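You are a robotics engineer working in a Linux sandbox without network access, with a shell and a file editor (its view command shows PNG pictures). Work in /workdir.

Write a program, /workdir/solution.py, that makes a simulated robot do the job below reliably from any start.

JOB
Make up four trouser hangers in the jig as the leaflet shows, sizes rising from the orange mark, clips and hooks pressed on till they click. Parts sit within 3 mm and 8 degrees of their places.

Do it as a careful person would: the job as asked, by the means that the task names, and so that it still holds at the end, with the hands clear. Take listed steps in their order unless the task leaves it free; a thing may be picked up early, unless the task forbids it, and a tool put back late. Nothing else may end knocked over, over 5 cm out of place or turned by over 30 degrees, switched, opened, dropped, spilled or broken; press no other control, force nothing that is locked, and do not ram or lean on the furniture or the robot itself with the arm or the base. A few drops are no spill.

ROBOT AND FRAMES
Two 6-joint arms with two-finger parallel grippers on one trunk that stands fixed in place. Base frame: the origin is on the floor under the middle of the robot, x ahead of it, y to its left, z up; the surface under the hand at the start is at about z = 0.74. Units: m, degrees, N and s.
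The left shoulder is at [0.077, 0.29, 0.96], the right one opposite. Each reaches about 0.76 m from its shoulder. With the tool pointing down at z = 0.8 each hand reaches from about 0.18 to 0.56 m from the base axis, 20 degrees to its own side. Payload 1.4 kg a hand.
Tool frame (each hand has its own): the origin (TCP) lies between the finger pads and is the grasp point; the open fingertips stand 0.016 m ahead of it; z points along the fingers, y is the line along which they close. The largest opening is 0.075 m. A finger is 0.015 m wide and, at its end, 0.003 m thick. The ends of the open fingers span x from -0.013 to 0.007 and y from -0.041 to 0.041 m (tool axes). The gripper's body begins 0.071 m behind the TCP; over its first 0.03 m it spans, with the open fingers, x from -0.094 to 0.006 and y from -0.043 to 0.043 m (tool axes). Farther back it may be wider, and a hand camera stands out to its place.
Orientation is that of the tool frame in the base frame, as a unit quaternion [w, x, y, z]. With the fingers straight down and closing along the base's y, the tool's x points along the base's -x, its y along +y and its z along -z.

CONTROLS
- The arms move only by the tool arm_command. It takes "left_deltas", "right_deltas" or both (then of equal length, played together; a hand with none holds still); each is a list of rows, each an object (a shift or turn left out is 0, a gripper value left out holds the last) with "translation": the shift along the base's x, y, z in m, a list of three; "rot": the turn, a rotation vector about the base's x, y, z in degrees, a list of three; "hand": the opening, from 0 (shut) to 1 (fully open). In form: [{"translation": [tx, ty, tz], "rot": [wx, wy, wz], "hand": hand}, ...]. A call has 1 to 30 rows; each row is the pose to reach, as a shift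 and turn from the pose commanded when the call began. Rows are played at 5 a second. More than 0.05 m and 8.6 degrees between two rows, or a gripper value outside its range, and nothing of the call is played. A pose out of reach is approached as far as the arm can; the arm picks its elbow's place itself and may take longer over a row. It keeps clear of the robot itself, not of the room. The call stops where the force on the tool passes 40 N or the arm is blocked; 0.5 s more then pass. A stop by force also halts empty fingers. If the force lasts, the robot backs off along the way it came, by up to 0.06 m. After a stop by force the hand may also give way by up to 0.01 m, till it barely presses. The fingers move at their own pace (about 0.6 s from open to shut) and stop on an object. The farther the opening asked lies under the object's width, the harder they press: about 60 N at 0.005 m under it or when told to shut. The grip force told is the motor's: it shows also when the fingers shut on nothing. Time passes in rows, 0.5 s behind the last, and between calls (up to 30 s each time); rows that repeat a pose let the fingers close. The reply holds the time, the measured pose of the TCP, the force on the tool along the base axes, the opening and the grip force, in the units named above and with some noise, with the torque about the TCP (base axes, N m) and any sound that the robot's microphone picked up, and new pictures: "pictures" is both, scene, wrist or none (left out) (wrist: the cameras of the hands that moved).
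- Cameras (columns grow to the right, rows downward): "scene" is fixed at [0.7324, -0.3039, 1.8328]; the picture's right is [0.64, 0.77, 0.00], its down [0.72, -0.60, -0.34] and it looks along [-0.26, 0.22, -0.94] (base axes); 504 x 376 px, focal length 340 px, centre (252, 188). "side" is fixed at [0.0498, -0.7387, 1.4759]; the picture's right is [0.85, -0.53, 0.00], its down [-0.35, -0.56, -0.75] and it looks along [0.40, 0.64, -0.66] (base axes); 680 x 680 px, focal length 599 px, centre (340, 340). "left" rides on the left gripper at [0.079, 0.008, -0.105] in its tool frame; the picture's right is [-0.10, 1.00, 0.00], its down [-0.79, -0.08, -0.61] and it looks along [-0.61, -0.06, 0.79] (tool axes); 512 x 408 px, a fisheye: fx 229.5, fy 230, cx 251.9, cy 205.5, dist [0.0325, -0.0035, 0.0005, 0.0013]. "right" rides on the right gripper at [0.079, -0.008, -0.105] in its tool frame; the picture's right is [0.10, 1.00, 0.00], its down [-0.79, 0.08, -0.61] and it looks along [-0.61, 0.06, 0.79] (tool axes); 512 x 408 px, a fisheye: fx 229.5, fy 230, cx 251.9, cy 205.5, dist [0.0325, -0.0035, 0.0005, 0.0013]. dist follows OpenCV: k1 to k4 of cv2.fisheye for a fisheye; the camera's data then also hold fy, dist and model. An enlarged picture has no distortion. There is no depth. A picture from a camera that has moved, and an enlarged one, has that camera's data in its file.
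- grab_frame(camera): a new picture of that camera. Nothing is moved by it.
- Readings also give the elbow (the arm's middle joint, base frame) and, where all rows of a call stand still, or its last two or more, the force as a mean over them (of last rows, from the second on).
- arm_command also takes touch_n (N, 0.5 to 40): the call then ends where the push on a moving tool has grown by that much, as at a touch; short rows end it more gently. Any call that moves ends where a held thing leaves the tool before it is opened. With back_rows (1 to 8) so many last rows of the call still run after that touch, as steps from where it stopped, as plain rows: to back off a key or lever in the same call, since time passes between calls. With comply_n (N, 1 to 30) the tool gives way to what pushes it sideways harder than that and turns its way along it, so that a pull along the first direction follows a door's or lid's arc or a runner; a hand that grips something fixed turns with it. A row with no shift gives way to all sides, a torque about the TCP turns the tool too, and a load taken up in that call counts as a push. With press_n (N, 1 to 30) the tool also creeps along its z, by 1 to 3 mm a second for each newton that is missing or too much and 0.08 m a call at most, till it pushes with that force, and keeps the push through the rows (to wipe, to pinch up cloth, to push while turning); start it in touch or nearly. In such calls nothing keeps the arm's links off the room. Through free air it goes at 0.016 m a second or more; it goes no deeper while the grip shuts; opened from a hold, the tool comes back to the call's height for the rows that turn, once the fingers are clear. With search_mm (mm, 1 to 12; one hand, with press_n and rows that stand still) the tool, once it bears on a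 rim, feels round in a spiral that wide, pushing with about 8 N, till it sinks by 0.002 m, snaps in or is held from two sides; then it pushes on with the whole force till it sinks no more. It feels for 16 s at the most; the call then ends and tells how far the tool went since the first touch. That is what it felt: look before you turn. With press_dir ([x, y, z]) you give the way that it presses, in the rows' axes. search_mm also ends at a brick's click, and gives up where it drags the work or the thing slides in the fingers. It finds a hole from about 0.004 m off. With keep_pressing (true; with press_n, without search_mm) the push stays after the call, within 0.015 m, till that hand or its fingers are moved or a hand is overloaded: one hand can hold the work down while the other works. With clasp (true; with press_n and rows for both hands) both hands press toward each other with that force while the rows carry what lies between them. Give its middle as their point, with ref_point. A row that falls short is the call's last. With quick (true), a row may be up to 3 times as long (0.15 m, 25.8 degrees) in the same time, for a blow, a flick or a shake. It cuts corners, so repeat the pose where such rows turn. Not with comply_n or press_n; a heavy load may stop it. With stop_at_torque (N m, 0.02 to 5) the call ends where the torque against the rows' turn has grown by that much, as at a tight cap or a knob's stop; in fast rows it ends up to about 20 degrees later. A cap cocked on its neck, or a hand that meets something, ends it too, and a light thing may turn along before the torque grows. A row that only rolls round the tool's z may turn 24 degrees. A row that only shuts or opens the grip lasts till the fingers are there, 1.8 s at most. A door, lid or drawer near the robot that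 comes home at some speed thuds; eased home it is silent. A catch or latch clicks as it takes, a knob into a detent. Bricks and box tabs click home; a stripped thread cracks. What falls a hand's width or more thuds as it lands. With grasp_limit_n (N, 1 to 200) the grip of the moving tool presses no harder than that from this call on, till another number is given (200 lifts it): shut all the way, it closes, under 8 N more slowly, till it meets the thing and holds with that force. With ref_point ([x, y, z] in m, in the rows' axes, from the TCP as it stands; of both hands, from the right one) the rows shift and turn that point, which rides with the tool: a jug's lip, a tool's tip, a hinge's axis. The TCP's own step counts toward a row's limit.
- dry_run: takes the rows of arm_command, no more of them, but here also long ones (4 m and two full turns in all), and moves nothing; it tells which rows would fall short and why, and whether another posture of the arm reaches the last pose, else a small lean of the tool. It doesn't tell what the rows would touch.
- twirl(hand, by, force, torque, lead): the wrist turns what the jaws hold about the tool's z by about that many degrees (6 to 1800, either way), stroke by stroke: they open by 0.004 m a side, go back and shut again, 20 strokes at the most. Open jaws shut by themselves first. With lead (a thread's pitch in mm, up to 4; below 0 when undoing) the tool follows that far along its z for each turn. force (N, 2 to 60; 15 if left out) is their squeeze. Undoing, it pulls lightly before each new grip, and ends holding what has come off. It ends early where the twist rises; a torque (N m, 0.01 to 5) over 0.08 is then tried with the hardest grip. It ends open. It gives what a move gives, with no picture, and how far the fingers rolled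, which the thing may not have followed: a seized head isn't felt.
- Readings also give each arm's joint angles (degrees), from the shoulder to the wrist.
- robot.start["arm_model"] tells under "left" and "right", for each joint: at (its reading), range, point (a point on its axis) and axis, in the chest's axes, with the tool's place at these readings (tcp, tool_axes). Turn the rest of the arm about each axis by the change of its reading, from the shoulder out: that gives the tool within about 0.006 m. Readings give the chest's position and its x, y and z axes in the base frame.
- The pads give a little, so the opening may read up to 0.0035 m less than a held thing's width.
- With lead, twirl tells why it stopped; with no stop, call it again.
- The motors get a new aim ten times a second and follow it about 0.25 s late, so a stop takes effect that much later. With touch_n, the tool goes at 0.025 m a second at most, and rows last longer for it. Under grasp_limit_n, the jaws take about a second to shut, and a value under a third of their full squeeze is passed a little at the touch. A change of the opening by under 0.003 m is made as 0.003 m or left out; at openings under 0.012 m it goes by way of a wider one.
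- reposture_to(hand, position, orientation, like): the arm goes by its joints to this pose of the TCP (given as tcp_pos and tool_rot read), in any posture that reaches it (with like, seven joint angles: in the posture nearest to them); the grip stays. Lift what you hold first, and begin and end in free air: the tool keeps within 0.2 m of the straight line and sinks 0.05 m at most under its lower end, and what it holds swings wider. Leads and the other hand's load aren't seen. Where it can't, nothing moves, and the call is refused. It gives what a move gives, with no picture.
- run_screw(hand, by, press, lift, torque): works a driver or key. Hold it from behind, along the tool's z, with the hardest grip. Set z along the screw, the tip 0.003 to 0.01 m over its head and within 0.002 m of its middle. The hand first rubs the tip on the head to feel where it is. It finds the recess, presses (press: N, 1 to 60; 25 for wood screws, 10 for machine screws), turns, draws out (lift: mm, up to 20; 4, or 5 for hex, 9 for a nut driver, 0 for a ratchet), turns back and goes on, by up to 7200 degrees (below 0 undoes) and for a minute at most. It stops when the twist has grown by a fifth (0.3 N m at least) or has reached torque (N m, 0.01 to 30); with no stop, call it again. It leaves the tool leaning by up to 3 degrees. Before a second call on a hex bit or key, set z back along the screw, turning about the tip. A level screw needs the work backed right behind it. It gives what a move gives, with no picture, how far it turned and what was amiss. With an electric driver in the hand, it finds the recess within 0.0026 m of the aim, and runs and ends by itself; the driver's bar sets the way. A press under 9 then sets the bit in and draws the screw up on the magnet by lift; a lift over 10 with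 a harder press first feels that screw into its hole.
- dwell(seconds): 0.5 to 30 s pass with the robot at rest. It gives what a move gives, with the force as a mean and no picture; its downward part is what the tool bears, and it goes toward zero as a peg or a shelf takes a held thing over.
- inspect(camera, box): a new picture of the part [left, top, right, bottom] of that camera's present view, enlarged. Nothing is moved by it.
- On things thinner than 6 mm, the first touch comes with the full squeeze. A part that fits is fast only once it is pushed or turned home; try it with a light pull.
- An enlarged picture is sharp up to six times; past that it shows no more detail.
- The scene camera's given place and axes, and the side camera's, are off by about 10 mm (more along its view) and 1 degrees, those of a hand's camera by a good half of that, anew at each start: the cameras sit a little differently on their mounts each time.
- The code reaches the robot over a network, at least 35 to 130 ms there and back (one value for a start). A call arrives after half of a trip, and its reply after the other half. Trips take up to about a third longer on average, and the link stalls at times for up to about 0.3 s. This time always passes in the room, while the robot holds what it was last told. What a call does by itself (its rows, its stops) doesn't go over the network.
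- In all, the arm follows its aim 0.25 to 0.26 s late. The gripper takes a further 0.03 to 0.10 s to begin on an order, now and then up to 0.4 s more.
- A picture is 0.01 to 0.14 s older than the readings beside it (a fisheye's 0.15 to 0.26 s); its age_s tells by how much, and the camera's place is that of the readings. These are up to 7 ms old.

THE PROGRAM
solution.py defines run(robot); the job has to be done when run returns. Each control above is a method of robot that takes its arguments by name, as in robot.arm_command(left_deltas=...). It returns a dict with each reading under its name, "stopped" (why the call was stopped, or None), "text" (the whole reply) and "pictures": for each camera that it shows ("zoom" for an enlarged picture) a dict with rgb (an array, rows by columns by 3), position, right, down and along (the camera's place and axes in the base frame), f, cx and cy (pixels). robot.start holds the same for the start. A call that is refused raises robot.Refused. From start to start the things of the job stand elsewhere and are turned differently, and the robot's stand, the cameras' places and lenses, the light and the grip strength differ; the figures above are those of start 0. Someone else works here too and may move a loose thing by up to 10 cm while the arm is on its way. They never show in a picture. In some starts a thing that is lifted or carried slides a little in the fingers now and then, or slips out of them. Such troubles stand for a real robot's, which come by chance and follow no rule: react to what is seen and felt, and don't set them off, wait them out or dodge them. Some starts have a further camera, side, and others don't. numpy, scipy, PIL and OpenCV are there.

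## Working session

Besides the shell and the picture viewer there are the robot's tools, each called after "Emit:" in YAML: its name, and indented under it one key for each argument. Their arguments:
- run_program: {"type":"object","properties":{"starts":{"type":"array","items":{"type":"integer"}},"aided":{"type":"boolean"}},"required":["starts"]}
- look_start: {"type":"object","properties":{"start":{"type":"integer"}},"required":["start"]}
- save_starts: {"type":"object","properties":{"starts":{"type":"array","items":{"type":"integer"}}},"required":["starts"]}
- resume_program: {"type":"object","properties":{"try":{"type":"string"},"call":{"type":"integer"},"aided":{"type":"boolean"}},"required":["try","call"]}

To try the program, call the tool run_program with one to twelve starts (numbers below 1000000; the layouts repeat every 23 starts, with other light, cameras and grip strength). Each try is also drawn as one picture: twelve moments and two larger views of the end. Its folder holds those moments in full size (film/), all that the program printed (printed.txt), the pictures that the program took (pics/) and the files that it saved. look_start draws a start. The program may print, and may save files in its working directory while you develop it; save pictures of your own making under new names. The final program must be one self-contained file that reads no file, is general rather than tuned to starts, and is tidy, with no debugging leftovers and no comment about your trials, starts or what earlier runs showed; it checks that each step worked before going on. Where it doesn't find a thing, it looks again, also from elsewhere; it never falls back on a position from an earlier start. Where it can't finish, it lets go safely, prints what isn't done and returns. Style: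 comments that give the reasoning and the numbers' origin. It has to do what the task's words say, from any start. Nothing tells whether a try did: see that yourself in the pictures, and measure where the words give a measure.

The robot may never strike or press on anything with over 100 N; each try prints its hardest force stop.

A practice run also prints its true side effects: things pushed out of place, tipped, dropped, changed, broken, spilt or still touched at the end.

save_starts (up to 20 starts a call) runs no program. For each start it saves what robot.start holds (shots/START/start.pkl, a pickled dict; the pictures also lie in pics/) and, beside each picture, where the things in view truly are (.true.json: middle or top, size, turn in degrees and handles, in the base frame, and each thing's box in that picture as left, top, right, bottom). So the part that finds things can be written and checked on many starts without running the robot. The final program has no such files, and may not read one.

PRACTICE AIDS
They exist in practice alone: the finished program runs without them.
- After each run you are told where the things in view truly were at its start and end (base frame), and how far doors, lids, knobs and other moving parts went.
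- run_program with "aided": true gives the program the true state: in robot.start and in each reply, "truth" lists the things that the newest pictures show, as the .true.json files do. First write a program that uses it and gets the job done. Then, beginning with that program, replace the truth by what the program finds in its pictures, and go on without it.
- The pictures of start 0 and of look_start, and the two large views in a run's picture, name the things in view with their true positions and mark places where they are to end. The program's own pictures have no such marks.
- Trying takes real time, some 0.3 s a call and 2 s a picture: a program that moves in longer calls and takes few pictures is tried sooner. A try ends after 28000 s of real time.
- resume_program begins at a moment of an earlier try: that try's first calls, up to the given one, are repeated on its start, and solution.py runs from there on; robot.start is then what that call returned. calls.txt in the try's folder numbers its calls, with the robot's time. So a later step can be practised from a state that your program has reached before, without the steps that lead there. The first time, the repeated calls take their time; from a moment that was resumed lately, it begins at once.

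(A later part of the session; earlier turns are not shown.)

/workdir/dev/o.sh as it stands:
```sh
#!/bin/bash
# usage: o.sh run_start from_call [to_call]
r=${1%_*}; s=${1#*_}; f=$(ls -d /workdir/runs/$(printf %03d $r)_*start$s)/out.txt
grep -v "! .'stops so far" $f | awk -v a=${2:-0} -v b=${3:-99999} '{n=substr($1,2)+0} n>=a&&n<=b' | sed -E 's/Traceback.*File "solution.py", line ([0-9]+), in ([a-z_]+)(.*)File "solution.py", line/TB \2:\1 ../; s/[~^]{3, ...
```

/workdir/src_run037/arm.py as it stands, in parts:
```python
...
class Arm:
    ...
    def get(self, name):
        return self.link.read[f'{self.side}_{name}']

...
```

```bash
cd /workdir && cat src/survey.py | sed -n 1,328p
```

```text
# ---------------------------------------------------------------- finding things from above
BOARD_TOP, TABLE_TOP = 0.749, 0.739


def ramp(value, zero, one):
    return np.clip((value - zero) / (one - zero), 0, 1)


def tints(rgb):
    """Log ratios red/green and green/blue, which light and shade leave alone."""
    logs = np.log(np.maximum(rgb, 0) + 6)
    return logs[..., 0] - logs[..., 1], logs[..., 1] - logs[..., 2]


def from_above(views, frame, half, pixel):
    """Pictures from one spot as a single one that looks straight down on a rectangle about `frame`.

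    Rows run along the frame's x, columns along its y. Later pictures add detail to the first.
    """
    eye = apply(inv(frame), views[0].T[:3, 3])
    x, y = np.meshgrid(*(np.arange(-h, h, pixel) for h in half), indexing='ij')
    ground = apply(frame, np.dstack([x, y, np.zeros_like(x)]))
    image = None
    for view in views:
        pixels = view.project(ground)
        rgb, shown = view.sample(view.raw, pixels).astype(np.float32), view.inside(pixels, 0)
        if image is None:
            first, image, covered = rgb, rgb.copy(), shown
        elif shown.any():
            # Each picture has its own exposure: give it the broad light of the first.
            light = [cv2.blur(a * shown[..., None], (45, 45)) + 1e-3 for a in (first, rgb)]
            image[shown] = (rgb * light[0] / light[1])[shown]
    cy, cx = (eye[:2] + half) / pixel + 0.5
    picture = {'rgb': image, 'f': eye[2] / pixel, 'cx': cx, 'cy': cy}
    top = View(picture, frame @ pose(np.array([[0, 1, 0], [1, 0, 0], [0, 0, -1]]), eye))
    top.ground, top.pixel, top.covered = ground, pixel, covered
    return top


def spot_jig(view):
    """Likely poses of the jig, best first: an orange strip at the edge of a dark square."""
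    top = from_above([view], pose(None, (0.45, 0, BOARD_TOP)), (0.4, 0.5), 0.002)
    redness, light = tints(top.rgb)[0] * top.covered, np.log(top.rgb[..., 0] + 6)
    u, v = np.meshgrid(*[np.arange(-190, 191, 2)] * 2, indexing='ij')
    found = []
    for yaw in np.arange(-24, 25, 3) * DEG:
        x, y = u * math.cos(yaw) + v * math.sin(yaw), np.abs(v * math.cos(yaw) - u * math.sin(yaw))
        strip, square = np.maximum(np.abs(x + 108) - 7, y - 70), np.maximum(np.abs(x) - 115, y - 130)
        score = 0
        for image, weight, distance in ((redness, 1, strip), (light, -0.25, square)):
            inner, outer = distance < 0, (distance > 2) & (distance < 16)
            score += weight * cv2.filter2D(image, -1, (inner / inner.sum() - outer / outer.sum()).astype(np.float32))
        best = np.unravel_index(np.argmax(score), score.shape)
        found.append((score[best], pose(rz(yaw), top.ground[best])))
    return [T for _, T in sorted(found, key=lambda f: -f[0])]


def levelled(T, z):
    return pose(rz(math.atan2(T[1, 0], T[0, 0])), (*T[:2, 3], z))


def darker_inside(inside, outside):
    """A clip is darker than what is behind it or, if it gleams beside a shadow on the wood, at least greyer."""
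    darker, greyer = np.log((outside[..., 0] + 6) / (inside[..., 0] + 6)), sum(tints(outside)) - sum(tints(inside))
    return 0.15 + 0.85 * ramp(np.maximum(darker, greyer - 0.2), -0.1, 0.1)


def ground(jig, points):
    """The height of the table, the board or the jig's floor under each point."""
    local = apply(inv(jig), points)
    x, y = local[..., 0], np.abs(local[..., 1])
    return TABLE_TOP + 0.01 * ((np.abs(x + 0.02) < 0.17) & (y < 0.43)) + 0.004 * ((np.abs(x) < 0.115) & (y < 0.13))


def off_table(jig, points):
    """Where a view from above shows the floor, or the leaflet, whose drawings are easily taken for parts."""
    x, y, _ = np.moveaxis(apply(inv(jig), points), -1, 0)
    return (x < -0.27) | (y < -0.48) | (x > 0.215) & (np.abs(y + 0.04) < 0.26)


def colour_share(name, rgb):
    """How well colours, in which the table is grey, suit a part: 0 to 1."""
    rg, gb = tints(rgb)
    if name == 'yellow marker':
        return ramp(gb - 2.2 * np.abs(rg), 0.15, 0.4)
    if name == 'green marker':
        return ramp(-rg, 0.15, 0.35) * ramp(gb, 0, 0.15)
    if name == 'blue marker':
        return ramp(-rg, 0.15, 0.35) * ramp(-gb, 0.15, 0.3)
    if name == 'red marker':
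        return ramp(rg - np.abs(gb), 0.15, 0.4)
    return ramp(np.abs(rg) + np.abs(gb), 0.6, 0.35)


def darkness(top, rgb):
    """How much darker each place is than the lightest of its surroundings, 0 to 1."""
    light = np.log(rgb[..., 0] + 6)
    size = round(0.045 / top.pixel)
    return ramp(cv2.morphologyEx(light, cv2.MORPH_CLOSE, np.ones((size, size), np.uint8)) - light, 0.18, 0.45)


def spread_out(features, count):
    """Indices of so many rows that lie far from each other."""
    chosen, gap = [], np.full(len(features), np.inf)
    for _ in range(count):
        chosen.append(int(np.argmax(gap)))
        gap = np.minimum(gap, norm(features - features[chosen[-1]], axis=1))
    return chosen


def stencil(shape, R, count=40):
    """A part lying as R says, from straight above: its pose, edge points, their normals' angles, inner points."""
    corners = shape.corners @ R.T
    T = pose(R, -np.r_[(corners.min(0) + corners.max(0))[:2] / 2, corners[:, 2].min()])
    camera = View({'rgb': np.zeros((40, 40, 3)), 'f': 100, 'cx': 20, 'cy': 20}, pose(DOWN, (0.001, 0.002, 2)))
    points, out, outline, _ = camera.edges(Thing(shape, T), 600)
    angles = np.arctan2(out[:, 1], out[:, 0])
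    pick = spread_out(np.c_[points[:, :2], 0.01 * np.cos(2 * angles), 0.01 * np.sin(2 * angles)], count)
    inner = (points - 0.0025 * out)[outline]
    return T, points[pick], angles[pick], inner[spread_out(inner[:, :2], 14)]


def candidates(top, kind, allowed, most):
    """The poses at which a part's stencil lies best on the edges and colours of a view from above."""
    def halved(image):
        return cv2.GaussianBlur(image.astype(np.float32), (0, 0), 1.5)[::2, ::2]

    rgb = top.rgb * top.balance
    colour = colour_share(kind.name, rgb) * (darkness(top, rgb) if kind.shape is CLIP else 1) * allowed
    xx, yy, xy = (halved((a * b).mean(2)) for a, b in ((top.dy, top.dy), (top.dx, top.dx), (top.dx, top.dy)))
    gate = halved(cv2.dilate(colour, np.ones((5, 5)))) / (xx + yy + halved(2 * top.grain + 0.008 * rgb[..., 1]) ** 2)
    layers = [gate * ((xx - yy) * math.cos(a) + 2 * xy * math.sin(a)) for a in np.arange(12) * math.pi / 6]
    layers.append(halved(colour))
    step, (rows, columns), lifted = 2 * top.pixel, gate.shape, {}
    pad, eye = round(0.13 / step), top.T[:3, 3]

    def window(layer, point):
        """The layer, shifted so that a point of the stencil falls on the stencil's origin."""
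        key = layer, round(point[2] / 0.006)
        if key not in lifted:
            shrink = 1 - key[1] * 0.006 / (eye[2] - BOARD_TOP)
            warp = np.c_[shrink * np.eye(2), (1 - shrink) * top.centre / 2 + pad]
            size = columns + 2 * pad, rows + 2 * pad
            lifted[key] = cv2.warpAffine((layers[layer] * 100).astype(np.int16), warp, size)
        r, c = pad + round(point[0] / step), pad + round(point[1] / step)
        return lifted[key][r:r + rows, c:c + columns]

    best, which, poses = np.zeros(gate.shape, np.float32), np.zeros(gate.shape, int), []
    for R, span in kind.rests:
        T, points, angles, inner = stencil(kind.shape, R)
        for yaw in np.arange(0, span * DEG, 0.004 / norm(points[:, :2], axis=1).max()):
            turn = rz(yaw)
            edges = sum(window(round((a + yaw) * 12 / math.pi) % 12, p) for a, p in zip(angles, points @ turn.T))
            colours = sum(window(12, p) for p in inner @ turn.T)
            score = edges.astype(np.float32) * colours / (1e4 * len(points) * len(inner))
            which[score > best] = len(poses)
            best = np.maximum(best, score)
            poses.append(pose(turn) @ T)
    peaks = np.argwhere((best == cv2.dilate(best, np.ones((7, 7)))) & (best > 0.1))
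    peaks = sorted(map(tuple, peaks), key=lambda p: -best[p])[:most]
    axes = top.T[:3, :3] @ [[0, 1, 0], [1, 0, 0], [0, 0, -1]]
    return [(best[r, c], pose(axes, top.ground[2 * r, 2 * c]) @ poses[which[r, c]]) for r, c in peaks]


class Kind:
    def __init__(self, name, shape, count, centre, rests):
        self.name, self.shape, self.count, self.rests = name, shape, count, rests
        self.centre, self.stands = np.array([0, 0, centre / 1000]), []


UPRIGHT, ON_FACE, ON_BACK, ON_SIDE = np.eye(3), ry(90 * DEG), ry(-90 * DEG), rx(90 * DEG)
BARS = Kind('bar', BAR, 4, 11, [(UPRIGHT, 180), (ON_FACE, 360)])
CLIPS = Kind('clip', CLIP, 8, 29, [(ON_FACE, 360), (ON_SIDE, 360)])
MARKERS = [Kind(f'{colour} marker', MARKER, 1, 8, [(UPRIGHT, 1), (ON_FACE, 180), (ry(35 * DEG), 360)])
           for colour in ('yellow', 'green', 'blue', 'red')]
HOOKS = Kind('hook', HOOK, 4, 38, [(ON_FACE, 360), (ON_BACK, 360)])
KINDS = [BARS, CLIPS, *MARKERS, HOOKS]
# Clips and hooks may also stand in their holders on the board.
CLIPS.stands = [pose(None, (x / 1000, y / 1000, 0)) for x, y in PEGS]
HOOKS.stands = [pose(rz(yaw * DEG), (x / 1000, y / 1000, 0.002)) for x, y in SOCKETS for yaw in range(0, 360, 30)]


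def table_balance(top, jig):
    """Channel gains that make the table just beside the board grey."""
    local = apply(inv(jig), top.ground[::4, ::4])
    outside = np.maximum(np.abs(local[..., 0] + 0.02) - 0.17, np.abs(local[..., 1]) - 0.43)
    colours = top.rgb[::4, ::4][(outside > 0.01) & (outside < 0.035) & top.covered[::4, ::4]] + 1
    return np.median(colours[:, 1:2] / colours, axis=0)


def skin(pieces, spacing):
    """Points all over the faces of convex pieces, about so far apart."""
    points = []
    for corners in pieces:
        for triangle in corners[ConvexHull(corners).simplices]:
            sides = norm(np.roll(triangle, 1, 0) - np.roll(triangle, 2, 0), axis=1)
            a, b, c = np.roll(triangle, -np.argmax(sides), 0)
            u, v = np.meshgrid(*(np.linspace(0, 1, int(norm(p - a) / spacing * 1.3) + 2) for p in (b, c)))
            points.append(a + np.c_[u.ravel(), v.ravel()][(u + v).ravel() < 1.0001] @ [b - a, c - a])
    points = np.vstack([*pieces, *points])
    return points[np.unique(np.rint(points / spacing) @ [1, 1e4, 1e8], return_index=True)[1]]


for each in KINDS:
    each.skin = skin(each.shape.pieces, 0.0015)
    each.coarse = skin(each.shape.pieces, 0.004)


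class Part(Thing):
    def __init__(self, kind, T, cov=None):
        super().__init__(kind.shape, T, cov)
        self.kind, self.score, self.hidden, self.troubles = kind, 0.0, 0.0, 0

    def centre(self):
        return apply(self.T, self.kind.centre)

    def doubt(self, mm, degrees, axes=np.eye(3), pivot=None):
        """Set the covariance from a doubt about the place of the centre (or a pivot) and the turn about it."""
        lever = np.eye(6)
        lever[:3, 3:] = np.cross(np.eye(3), self.T[:3, 3] - (self.centre() if pivot is None else pivot)).T
        self.cov = lever @ spread(mm, degrees, axes) @ lever.T

    def let_rest(self, jig):
        """Tilt and lower the part as its weight would, on the ground under it."""
        centre = self.centre()
        points = apply(self.T, self.kind.coarse)
        slopes = np.linspace(-1, 1, 25) * np.abs(np.linspace(-1, 1, 25)) * 0.3
        slopes = np.array([(a, b) for a in slopes for b in slopes])
        lift = ((ground(jig, points) - points[:, 2]) - slopes @ (points - centre)[:, :2].T).max(1)
        k = np.argmin(lift + 0.001 * norm(slopes, axis=1))
        self.T = pose(rot([slopes[k, 1], -slopes[k, 0], 0]), centre + [0, 0, lift[k]]) @ pose(None, -centre) @ self.T

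    def likeness(self, balance):
        """A function that tells how well the colours within and beyond an edge suit this part's outline."""
        def coloured(inside, outside):
            # Gloss pales a marker's colour toward its rim, so only the change across the edge counts.
            change = sum(w * (a - b) for w, a, b in zip(self.kind.hue, tints(inside), tints(outside)))
            return 0.1 + 0.9 * ramp(change, -0.02, 0.1)

        def grey(inside, outside):
            within, beyond = (colour_share(self.kind.name, rgb * balance) for rgb in (inside, outside))
            return 0.1 + 0.9 * ramp(within - beyond, -0.5, 0) * ramp(within, 0, 0.5)

        return darker_inside if self.shape is CLIP else coloured if self.shape is MARKER else grey

    def match(self, view):
        """Fit the part to a hand camera's picture. A true fit scores 0.4 to 0.7, with its inner edges counted in."""
        fit = Fit(self)
        self.score = (fit.observe(view, self, self.likeness(view.balance), need=0.2) + fit.support) / 2
        return self

    def adopt(self, fitted, view):
        self.T, self.cov, self.score = fitted.T, fitted.cov, fitted.score
        if self.shape is MARKER and print_upright(view, self) < -0.1:
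            say('NOTE flipped', self.kind.name)  #D
            self.T = self.flipped()

    def flipped(self):
        middle = apply(self.T, (0, 0, 0.028 if self.shape is CLIP else 0.008))
        return turned(self.T, rot(math.pi * self.T[:3, 0]), middle)


def label(size):
    """The print on a third of a marker's wall, unrolled at 4 pixels a millimetre: a digit and a Y, 8 mm high."""
    band = np.zeros((56, 92), np.float32)
    for sign, left, width in ((str(size), 0, 24), ('Y', 26, 29)):
        big = cv2.putText(np.zeros((140, 140), np.uint8), sign, (20, 115), cv2.FONT_HERSHEY_SIMPLEX, 4, 255, 4)
        big = cv2.dilate(big, np.ones((11, 11), np.uint8))
        x, y, w, h = cv2.boundingRect(big)
        band[12:44, left:left + width] = cv2.resize(big[y:y + h, x:x + w], (width, 32), interpolation=cv2.INTER_AREA)
    return cv2.GaussianBlur(np.tile(band, 3), (0, 0), 1)


for each, size, hue in zip(MARKERS, (2, 4, 6, 8), ((-0.3, 1), (-1, 0.3), (-0.7, -0.7), (1, -0.2))):
    each.label, each.hue = label(size), hue


def print_upright(view, marker):
    """Some 0.2 to 0.4 if a marker's print is the way up that it is thought to be, as much below zero if it is not."""
    eye = apply(inv(marker.T), view.T[:3, 3]) - marker.kind.centre
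    if abs(unit(eye)[2]) > 0.88:
        return 0.0
    turn, z = np.meshgrid(math.atan2(eye[1], eye[0]) + np.arange(-44, 44) / 44, np.arange(55.5, 8, -1) / 4000)
    points = apply(marker.T, np.dstack([0.011 * np.cos(turn), 0.011 * np.sin(turn), z]))
    if view.hidden(points[::4, ::4].reshape(-1, 3)).mean() > 0.2 or not view.inside(view.project(points)).all():
        return 0.0
    light = np.log(view.sample(view.raw, view.project(points)) + 6)
    # The print is black on yellow and white on the other colours.
    ink = -light.max(2) if marker.kind is MARKERS[0] else light.min(2)
    ink = (ink - np.percentile(ink, 10, axis=0)).astype(np.float32)
    up, down = (cv2.matchTemplate(marker.kind.label, a.copy(), cv2.TM_CCOEFF_NORMED).max()
                for a in (ink, ink[::-1, ::-1]))
    return float(up - down) * (max(up, down) > 0.6)


def overlap(a, b):
    """The share of part a that takes the same place as part b. Heights, which are less sure, count little."""
    if norm(a.centre() - b.centre()) > 0.25:
        return 0
    first, second = (apply(p.T, p.kind.coarse) * [1, 1, 0.15] for p in (a, b))
    return np.mean(cKDTree(second).query(first)[0] < 0.003)


def find_parts(top, jig, wanted, allowed, most=30):
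    """The parts of the wanted kinds that a view from above may show, the likeliest first."""
    found = []
    for kind in wanted:
        for score, T in candidates(top, kind, allowed, 4 if kind.count == 1 else most):
            part = Part(kind, T)
            seen = part.centre()
            part.let_rest(jig)
            sight = seen - top.T[:3, 3]
            part.T[:2, 3] += sight[:2] * (part.centre()[2] - seen[2]) / sight[2]
            part.doubt((2, 2, 1), (1, 1, 1) if kind is BARS else (4, 4, 3))
            part.score = math.sqrt(score * Fit(part).observe(top, part, part.likeness(top.balance), need=0.2))
            found.append(part)
        for T in kind.stands:
            part = Part(kind, jig @ T, spread((2, 2, 1), (1.5, 1.5, 10)))
            if top.inside(top.project(apply(part.T, kind.shape.corners))).all():
                part.score = 0.85 * Fit(part).observe(top, part, part.likeness(top.balance), need=0.2)
                found.append(part)
    kept = []
    for part in sorted(found, key=lambda p: -p.score):
        if all(overlap(part, other) < 0.2 for other in kept):
            kept.append(part)
    return kept
```

```bash
cd /workdir && cat > dev/hk4.py <<'E'
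exec(open('/workdir/dev/hk3.py').read().split("for lo,hi in")[0])
for r in rows:
    h=np.array(r['hops'])
    print(r['id'],'seat',r['seat'],r['arm'],'y',r['y'],'l',r['l'],'n',len(h),'OK' if r['ok'] else 'x ','last',h[-1],'down',r.get('down'),'deep',' '.join('%.1f/%.1f(%.1f)'%tuple(x) for x in h[np.argsort(h[:,2])[:3]]))
E
HW=44 python3 dev/hk4.py 30 31 34 35 37
```

```text
34_142:163 seat 3 R y 0 l 29 n 11 OK last [ 3.2 -1.5 -6. ] down [2.1, 0.0, 2.6] deep 3.2/-1.5(-6.0) 0.5/-1.4(-3.2) -0.3/-1.6(-2.9)
34_142:181 seat 2 R y 0 l 19 n 1 OK last [-0.3 -0.7 -5.5] down [0.2, 0.2, 1.2] deep -0.3/-0.7(-5.5)
34_144:187 seat 3 R y 0 l 25 n 2 OK last [ 0.5  0.6 -5.7] down [1.2, 0.6, 0.0] deep 0.5/0.6(-5.7) -0.5/-0.4(-3.0)
34_144:221 seat 1 R y 0 l 30 n 1 OK last [-0.  -0.1 -7.4] down [0.8, -0.0, 1.3] deep -0.0/-0.1(-7.4)
34_149:178 seat 1 R y -1 l 1 n 2 OK last [ 0.3  0.4 -6.5] down [0.5, 0.3, 1.6] deep 0.3/0.4(-6.5) -1.0/-0.6(-0.8)
34_152:163 seat 4 R y 0 l 40 n 7 OK last [ 1.2  0.3 -6.9] down [1.5, 0.0, 1.2] deep 1.2/0.3(-6.9) 0.2/-1.5(-3.0) -1.1/1.7(-2.2)
34_152:195 seat 1 L y 1 l 15 n 1 OK last [ 0.6  0.7 -6.7] down [-0.3, -0.1, -0.0] deep 0.6/0.7(-6.7)
34_154:157 seat 4 R y 1 l 34 n 16 x  last [ 3.   0.2 -2.7] down None deep -1.6/-2.5(-3.8) 1.6/0.9(-3.1) -1.2/0.9(-3.0)
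34_154:181 seat 4 R y 0 l 34 n 3 OK last [ 1.2 -1.3 -5.5] down [1.3, 1.0, 0.3] deep 1.2/-1.3(-5.5) -0.4/0.3(-2.2) 0.1/-1.3(-2.2)
34_154:191 seat 3 R y 0 l 31 n 12 OK last [ 0.8  1.4 -6.1] down [0.9, 3.5, 1.1] deep 0.8/1.4(-6.1) -1.1/-1.2(-3.2) -0.6/-0.5(-3.1)
34_154:226 seat 1 R y 0 l 15 n 1 OK last [ 0.5  0.3 -7.2] down [0.2, 0.9, 2.8] deep 0.5/0.3(-7.2)
34_158:166 seat 4 R y 0 l 44 n 8 OK last [ 1.5  1.8 -6.1] down [0.7, 1.7, 0.3] deep 1.5/1.8(-6.1) 0.2/0.6(-2.6) -1.7/0.4(-2.1)
35_163:176 seat 4 R y 0 l 50 n 12 OK last [ 0.8  2.7 -5.2] down [1.2, 1.4, 2.1] deep 0.8/2.7(-5.2) -1.0/1.6(-2.6) 2.1/0.1(-2.3)
35_163:193 seat 3 L y 0 l 34 n 9 OK last [ 1.9  0.5 -4.7] down [2.3, 1.5, 1.6] deep 1.9/0.5(-4.7) -0.7/-0.1(-3.1) -1.7/0.5(-2.6)
35_163:221 seat 1 R y 1 l 25 n 14 OK last [ 3.7  0.6 -6.5] down [2.9, 0.7, 1.2] deep 3.7/0.6(-6.5) -0.0/-1.0(-3.1) -0.6/1.7(-3.1)
35_168:173 seat 4 L y -1 l 36 n 16 x  last [ 2.9  2.3 -1.9] down None deep -0.1/0.6(-2.9) 1.6/-1.4(-2.5) -0.0/-1.6(-2.4)
35_168:228 seat 1 R y 0 l -14 n 1 OK last [ 0.5  0.  -6.2] down [0.3, 0.4, 1.8] deep 0.5/0.0(-6.2)
35_176:198 seat 1 R y 0 l 15 n 2 OK last [ 0.9  1.1 -6.6] down [1.3, 0.6, 1.3] deep 0.9/1.1(-6.6) -1.2/-0.5(-2.0)
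35_179:237 seat 2 R y 1 l 25 n 1 OK last [ 0.4 -0.2 -5.5] down [-1.1, 1.4, 0.7] deep 0.4/-0.2(-5.5)
37_184:158 seat 4 R y 0 l 45 n 7 OK last [ 1.2  2.5 -7.7] down [0.6, 2.1, 1.4] deep 1.2/2.5(-7.7) -1.0/-0.5(-2.4) 1.7/0.8(-2.2)
37_185:206 seat 3 L y -1 l 40 n 7 OK last [-0.7 -1.3 -6.2] down [0.3, -1.9, 1.8] deep -0.7/-1.3(-6.2) 0.2/0.9(-2.6) -0.9/0.7(-2.6)
37_186:184 seat 4 R y 0 l 50 n 13 OK last [ 1.9 -2.7 -7.3] down [2.4, -2.3, 1.5] deep 1.9/-2.7(-7.3) 1.2/-0.2(-2.5) 0.7/-2.2(-2.4)
37_186:202 seat 3 L y 0 l 35 n 16 x  last [ 1.9 -2.1 -2.6] down None deep -1.5/2.1(-3.4) 2.5/0.2(-3.3) 0.1/-0.2(-3.1)
37_186:222 seat 3 L y 0 l 55 n 1 OK last [ 0.6 -0.1 -7.5] down [0.8, 0.7, 1.1] deep 0.6/-0.1(-7.5)
37_188:152 seat 4 R y 1 l 35 n 16 OK last [ 1.6  2.2 -7.1] down [2.7, 2.9, 1.1] deep 1.6/2.2(-7.1) -0.4/0.6(-3.1) -1.7/-1.5(-3.1)
37_188:183 seat 2 R y 0 l 19 n 8 OK last [ 3.1  0.7 -5.6] down [3.3, -0.6, 0.7] deep 3.1/0.7(-5.6) -1.4/1.1(-3.5) 0.8/0.5(-3.0)
37_190:167 seat 3 R y -1 l 24 n 16 x  last [ 3.3  1.1 -2.4] down None deep -0.3/-3.7(-3.3) -1.4/-1.7(-2.9) -0.3/2.0(-2.8)
37_193:238 seat 2 R y 0 l 29 n 16 OK last [-3.4  0.9 -7.8] down [-2.3, 1.0, 0.6] deep -3.4/0.9(-7.8) -1.9/-1.9(-4.0) 1.8/1.7(-4.0)
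37_193:277 seat 2 R y 0 l 0 n 1 OK last [-0.3 -1.  -8. ] down [-0.5, 0.4, 3.3] deep -0.3/-1.0(-8.0)
37_194:150 seat 4 R y 1 l 41 n 6 OK last [-0.7  0.8 -7.8] down [-0.0, 2.3, 0.8] deep -0.7/0.8(-7.8) 0.5/0.6(-3.4) -0.6/0.0(-2.7)
37_194:173 seat 2 R y -1 l 30 n 12 OK last [ 0.8  0.2 -6.2] down [2.5, 1.1, 1.8] deep 0.8/0.2(-6.2) 0.8/0.5(-3.2) -0.2/-1.9(-3.1)
37_195:187 seat 1 R y 0 l 15 n 1 OK last [-0.4 -0.4 -6.4] down [0.1, 0.3, 1.2] deep -0.4/-0.4(-6.4)
37_196:200 seat 1 R y 0 l 25 n 1 OK last [-0.1  0.2 -7.1] down [-0.2, -0.1, 1.7] deep -0.1/0.2(-7.1)
37_197:209 seat 2 L y 0 l 30 n 11 OK last [ 2.1  0.2 -5.6] down [2.0, -0.4, 1.2] deep 2.1/0.2(-5.6) 0.4/0.4(-3.5) 0.9/-0.2(-3.0)
37_198:150 seat 4 R y 0 l 39 n 15 OK last [ 2.   0.3 -7.3] down [3.5, 1.6, 2.1] deep 2.0/0.3(-7.3) 2.2/-2.5(-2.3) 2.2/-0.3(-2.1)
37_204:163 seat 4 R y 0 l 45 n 6 OK last [ 2.  -0.1 -5.2] down [1.5, 0.5, 0.5] deep 2.0/-0.1(-5.2) -0.1/0.3(-2.6) -0.4/1.6(-2.4)
```

```bash
cd /workdir && W=170 dev/o.sh 37_193 1251 1545 | cut -c1-170 | head -130
```

```text
c1251 p233 === hook 2
c1253 p233 examine hook [68 66] [-0.1 -0.4 -1] at [76.4 227.6 5] [1 0 -0.1] -1.9
c1253 p234 route pass 8.6 L hold[0 0 27] w15 y-14 l29 t0
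c1255 p234 pre hook [64 63] [1 0.6 -0.2] [0.1 0.3 -0.3]
c1259 p235 closed 0.0136 0.015 [0.2 0.2 -0.1 0.2 -0 0.1] [0.6 0.8 0.8]
c1261 p235 held hook [58 59] [-0.5 0.1 0.8] [-2.7 1.6 -0.8]
c1261 p236 step pass 8.5 R hold[0 0 73] w44
c1264 p236 offer hook [60 60] [-0.5 0.8 0.3] [-0.1 -0.1 0.4]
c1268 p237 closed 0.042 0.044 [0.1 0.3 -1 -0.1 -0.1 -0.1] [-0.8 -0.7 1.1]
c1271 p237 held hook [62 64] [-0.9 0.2 1.2] [0.5 0.9 -0.5]
c1271 p238 step fit 0.1 R hold[0 0 73] w44 y0 l29 t0
c1273 p238 jig right 0.64 [-1 0.7 0.8 0.1 0.1 0.3] 3
c1274 p239 held hook [63 61] [-0.1 0 -0] [0.1 -0.3 0.1]
c1275 p240 target green marker [69 69] [-0.2 0.1 0.3] [0 -0.1 -0]
c1282 p241 hop [0 0 0] [-0.7 -0.6 -0] -3.2 [-0.1 -0.6 6.0]
c1284 p241 held hook [58 59] [-2.8 0.2 0] [0.3 4.4 0.3]
c1289 p242 hop [0.3 0.7 0] [0.6 0.8 0.2] -2.6 [-0.9 -0.7 3.0]
c1291 p242 held hook [59 59] [-1.4 0.2 -0] [-0 2.1 0.8]
c1296 p243 hop [0.9 -0.9 0] [0.9 -0.6 0.1] -2.5 [0.3 -0.8 3.4]
c1298 p243 held hook [61 62] [-1.1 0.1 0.1] [0.2 1.8 0.3]
c1302 p244 hop [-1 1.3 0] [-0.9 1.1 -0.3] -2.7 [0.3 0.3 4.3]
c1304 p244 held hook [59 62] [-2.3 0.2 0.2] [0.5 3.7 -0.4]
c1310 p245 hop [0.2 -2 0] [1 -3.5 0.2] -3.0 [-0.7 0.1 4.5]
c1312 p245 held hook [64 65] [-1.5 0 0.1] [0.1 2.5 -0.3]
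c1321 p246 hop [0.2 -2 0] [0.7 -2.5 -0.1] -2.7 [0.0 0.6 3.9]
c1323 p246 held hook [62 63] [-1.4 0.1 0.1] [0.1 2.3 -0]
c1331 p247 hop [0.4 2.3 -0] [1.5 2.7 0] -2.6 [-0.9 -1.0 3.8]
c1333 p247 held hook [63 65] [-1.3 0.1 0.1] [0.2 2 -0.2]
c1342 p248 hop [-0.9 -2.2 -0] [-0.6 -2.9 0] -2.9 [-0.7 0.5 4.0]
c1344 p248 held hook [64 65] [-1.8 0.1 0] [-0.1 2.8 0.1]
c1349 p249 hop [-0 2.3 0] [-0.2 2 -0.2] -2.4 [-0.8 0.3 3.6]
c1351 p249 held hook [65 67] [-1.6 0 0.1] [0.1 2.3 0]
c1358 p250 hop [-2.1 -0 0] [-1.9 0.2 -0] -2.9 [-1.0 -1.3 3.7]
c1360 p250 held hook [64 66] [-1.6 0.1 0] [0.2 2.4 0.2]
c1369 p251 hop [2.2 0.7 0] [3.4 1.3 0.2] -2.7 [-0.7 0.4 3.3]
c1371 p251 held hook [64 67] [-1.5 -0 -0.1] [-0.1 2.4 0.2]
c1380 p252 hop [-2.1 -1.7 -0] [-1.9 -1.9 -0] -4.0 [0.0 -0.6 2.1]
c1382 p252 held hook [61 63] [-1 0.2 -0] [0.1 1.7 0.5]
c1391 p253 hop [2.3 -0.3 0] [2.1 -1.3 0.2] -3.2 [0.7 -0.1 3.0]
c1393 p253 held hook [64 67] [-1 0.2 0.1] [0.2 1.8 0.6]
c1400 p254 hop [1.7 0.9 -0] [1.8 1.7 0.1] -4.0 [-1.2 0.3 2.3]
c1402 p254 held hook [66 68] [-1.2 0 0.1] [-0 2.2 0.7]
c1409 p255 hop [-1.6 2.6 -0] [-1.4 3.3 0] -3.6 [-0.7 -0.5 2.1]
c1411 p255 held hook [65 68] [-1.1 0.1 0.1] [0.3 2 1.2]
c1418 p256 hop [-2.4 1.7 0] [-3.4 0.9 0.2] -7.8 [-0.6 0.0 0.6]
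c1419 p256 down [-2.3 1 0.6 -0.1 0.2 -0.1] [-0.8 -1.1 0.1]
c1420 p256 press 4 [-2.6 -0.5 -2.4] [-1.0 -0.3 1.9]
c1421 p256 press 8 [-3.6 -0.5 -3.5] [0.2 0.3 5.6]
c1422 p256 press 12 [-4.2 -0.6 -4.3] [0.0 -0.2 10.0]
c1423 p256 press 16 [-4.7 -1.3 -5.3] [-0.2 -0.1 13.1]
c1424 p256 ! ["right ( meet the robot's body; short by 0.006 m and 2.0 degrees)"]
c1426 p256 press 4 [-1.3 0.2 -1] [0.3 1.1 7.6]
c1427 p256 press 8 [-1.7 -0.6 -2.3] [0.4 -1.0 9.5]
c1428 p256 press 12 [-2.8 -1 -3.4] [-0.5 -0.4 13.3]
c1429 p256 ! ["right ( meet the robot's body; short by 0.008 m and 2.0 degrees)"]
c1433 p256 check_seat hook [24 28] [1.3 1.2 -0.7] [-2.7 1.2 -1.1]
c1436 p257 NOTE leaning 39 47
c1436 p257 examine hook [39 38] [1.1 2.4 7.5] at [-28.9 2.4 109.5] [-0 0.1 1] 67.6
c1436 p258 seated 7.9 [-1.9 7.8 179.3]
c1436 p258 TROUBLE the hook 2 is not well seated check_seat<fit
c1440 p258 NOTE leaning 36 45
c1440 p258 examine hook [36 32] [3.7 0.5 5.6] at [-25.2 2.9 115.1] [0.1 0.1 1] 73.4
c1440 p259 route fit 0.2 L hold[0 0 27] w15 y-105 l5 t-2
c1443 p259 pre hook [27 27] [-0.7 0.1 -0.2] [-0.1 2.5 1.2]
c1445 p260 examine hook [48 39] [-1.6 -1.6 0.3] at [-26.8 1.3 115.4] [-0.1 0 1] 73.4
c1445 p261 TROUBLE a hook is hard to see pick<take_up
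c1449 p261 examine hook [51 45] [-0.7 1.2 0.4] at [-27.4 2.5 115.8] [0.1 0 1] 74.0
c1449 p262 route fit 0.6 L hold[0 0 27] w15 y74 l0 t2
c1452 p262 pre hook [7 38] [0 0 0] [0 0 0]
c1454 p263 NOTE leaning 44 54
c1454 p263 examine hook [44 46] [1.4 1.6 8.1] at [-26 4.1 124] [0.1 0.1 1] 82.3
c1454 p264 TROUBLE a hook is hard to see pick<take_up
c1458 p264 examine hook [51 36] [-4.5 0.3 0.2] at [-30.5 4.4 124.2] [-0 0.1 1] 82.3
c1458 p265 route fit 2.2 R hold[0 0 27] w15 y-75 l-4 t0
c1461 p265 pre hook [6 65] [-4.9 7.6 0.5] [1.1 -4.7 -0.6]
c1466 p266 closed 0.0 0.015 [0.1 -0.2 -1 0.1 0.2 -0] [-0.6 -0.3 0.1]
c1466 p266 TROUBLE the fingers did not close on the part as planned close_on<pick<take_up
c1469 p266 NOTE afresh
c1471 p266 NOTE propped 65 65
c1471 p266 examine bar [65] [0.6 -0.1 0.1] at [-29.4 -0 51.1] [-0 -0 1] 36.7
c1471 p267 bar ok 0.6 [-0 0.1 -0]
c1473 p267 examine hook [48 48] [-1.9 -3.2 1.4] at [-37.3 8.7 126.1] [-0.1 0.1 1] 84.3
c1473 p268 route fit 2.6 L hold[0 0 27] w15 y-104 l-19 t5
c1476 p268 pre hook [36 63] [5.4 0.6 -0.1] [0.1 4.1 -0.6]
c1480 p269 closed 0.0 0.015 [-0.7 0.3 -0.4 0.2 0 -0.1] [-0.6 0.3 -0.2]
c1480 p269 TROUBLE the fingers did not close on the part as planned close_on<pick<take_up
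c1485 p269 NOTE leaning 40 49
c1485 p269 examine hook [34 40] [-7.6 -2.4 9.5] at [-39.4 6.9 135.5] [0.1 0 1] 94.0
c1485 p270 route fit 0.1 R hold[0 0 27] w15 y74 l14 t-7
c1488 p270 pre hook [4 9] [0 0 0] [0 0 0]
c1490 p271 NOTE leaning 42 54
c1490 p271 examine hook [36 42] [0.8 -6.1 9] at [-38.6 0.8 144.5] [0.1 -0 1] 102.7
c1490 p272 TROUBLE a hook is hard to see pick<take_up
c1494 p272 examine hook [70 70] [-0.7 -1.3 -0.9] at [68.4 309.3 5.2] [1 -0 -0.1] -1.2
c1494 p273 route pass 13.5 L hold[0 -10 55] w4 y0 l14 t0
c1496 p273 pre hook [60 60] [1.5 0.8 0.1] [-0.4 0.1 0.2]
c1501 p274 closed 0.0036 0.004 [-0.2 0.7 -0.3 0.2 0.2 -0.3] [0.1 0.4 -0.2]
c1503 p274 held hook [55 56] [1.9 2.7 0.7] [0.8 -2.7 9.4]
c1503 p275 step pass 10.2 R hold[0 0 73] w44
c1506 p275 offer hook [56 57] [-0.3 0.3 1] [-0.7 0 0.1]
c1510 p276 closed 0.042 0.044 [0.3 0.7 -0.1 0.3 -0 -0.2] [-0.2 0.3 1.5]
c1513 p276 held hook [55 55] [0.3 -0.3 -0.5] [-0.6 -0.3 -0.2]
c1513 p277 step fit 0.7 R hold[0 0 73] w44 y0 l0 t0
c1516 p277 jig right 0.65 [-0 0.2 -0.1 -0 0 0.3] 1
c1517 p278 held hook [59 58] [-0.2 0.1 0.3] [0.1 0 -0.4]
c1518 p279 target green marker [73 74] [0.8 0.4 0.3] [0 -0.1 0]
c1527 p280 hop [0 0 0] [-0.3 -1 0] -8.0 [1.9 0.6 -0.6]
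c1528 p280 down [-0.5 0.4 3.3 0.1 0.1 0.3] [-1.3 -0.7 0.2]
c1529 p280 press 4 [2.1 1 -3] [-1.4 -0.8 0.1]
c1530 p280 press 8 [2.1 0.9 -4.4] [0.2 0.3 4.8]
c1531 p280 press 12 [3.3 0.3 -4.9] [-1.7 -1.3 3.1]
c1532 p280 press 16 [4.5 -0.4 -5.5] [-1.9 -1.2 8.1]
c1533 p280 press 20 [4.2 -0.1 -5.9] [-0.5 -0.9 10.0]
c1534 p280 ! ['heard: snap']
c1534 p280 press 24 [4.1 -0.7 -7.3] [0.1 -0.7 13.6]
c1537 p280 === hook 1
c1539 p280 examine hook [44 55] [8.7 -0.9 -0.6] at [-29.9 -0.1 143.8] [0 0 1] 101.9
c1539 p281 route fit 0.9 L hold[0 0 27] w15 y74 l4 t0
c1542 p281 pre hook [10 21] [0 0 0] [0 0 0]
c1544 p282 NOTE leaning 34 46
c1544 p282 examine hook [34 36] [-4.8 -5.1 1.4] at [-34.7 -5.1 145.3] [0.1 0.1 1] 103.7
c1544 p283 TROUBLE a hook is hard to see pick<take_up
```

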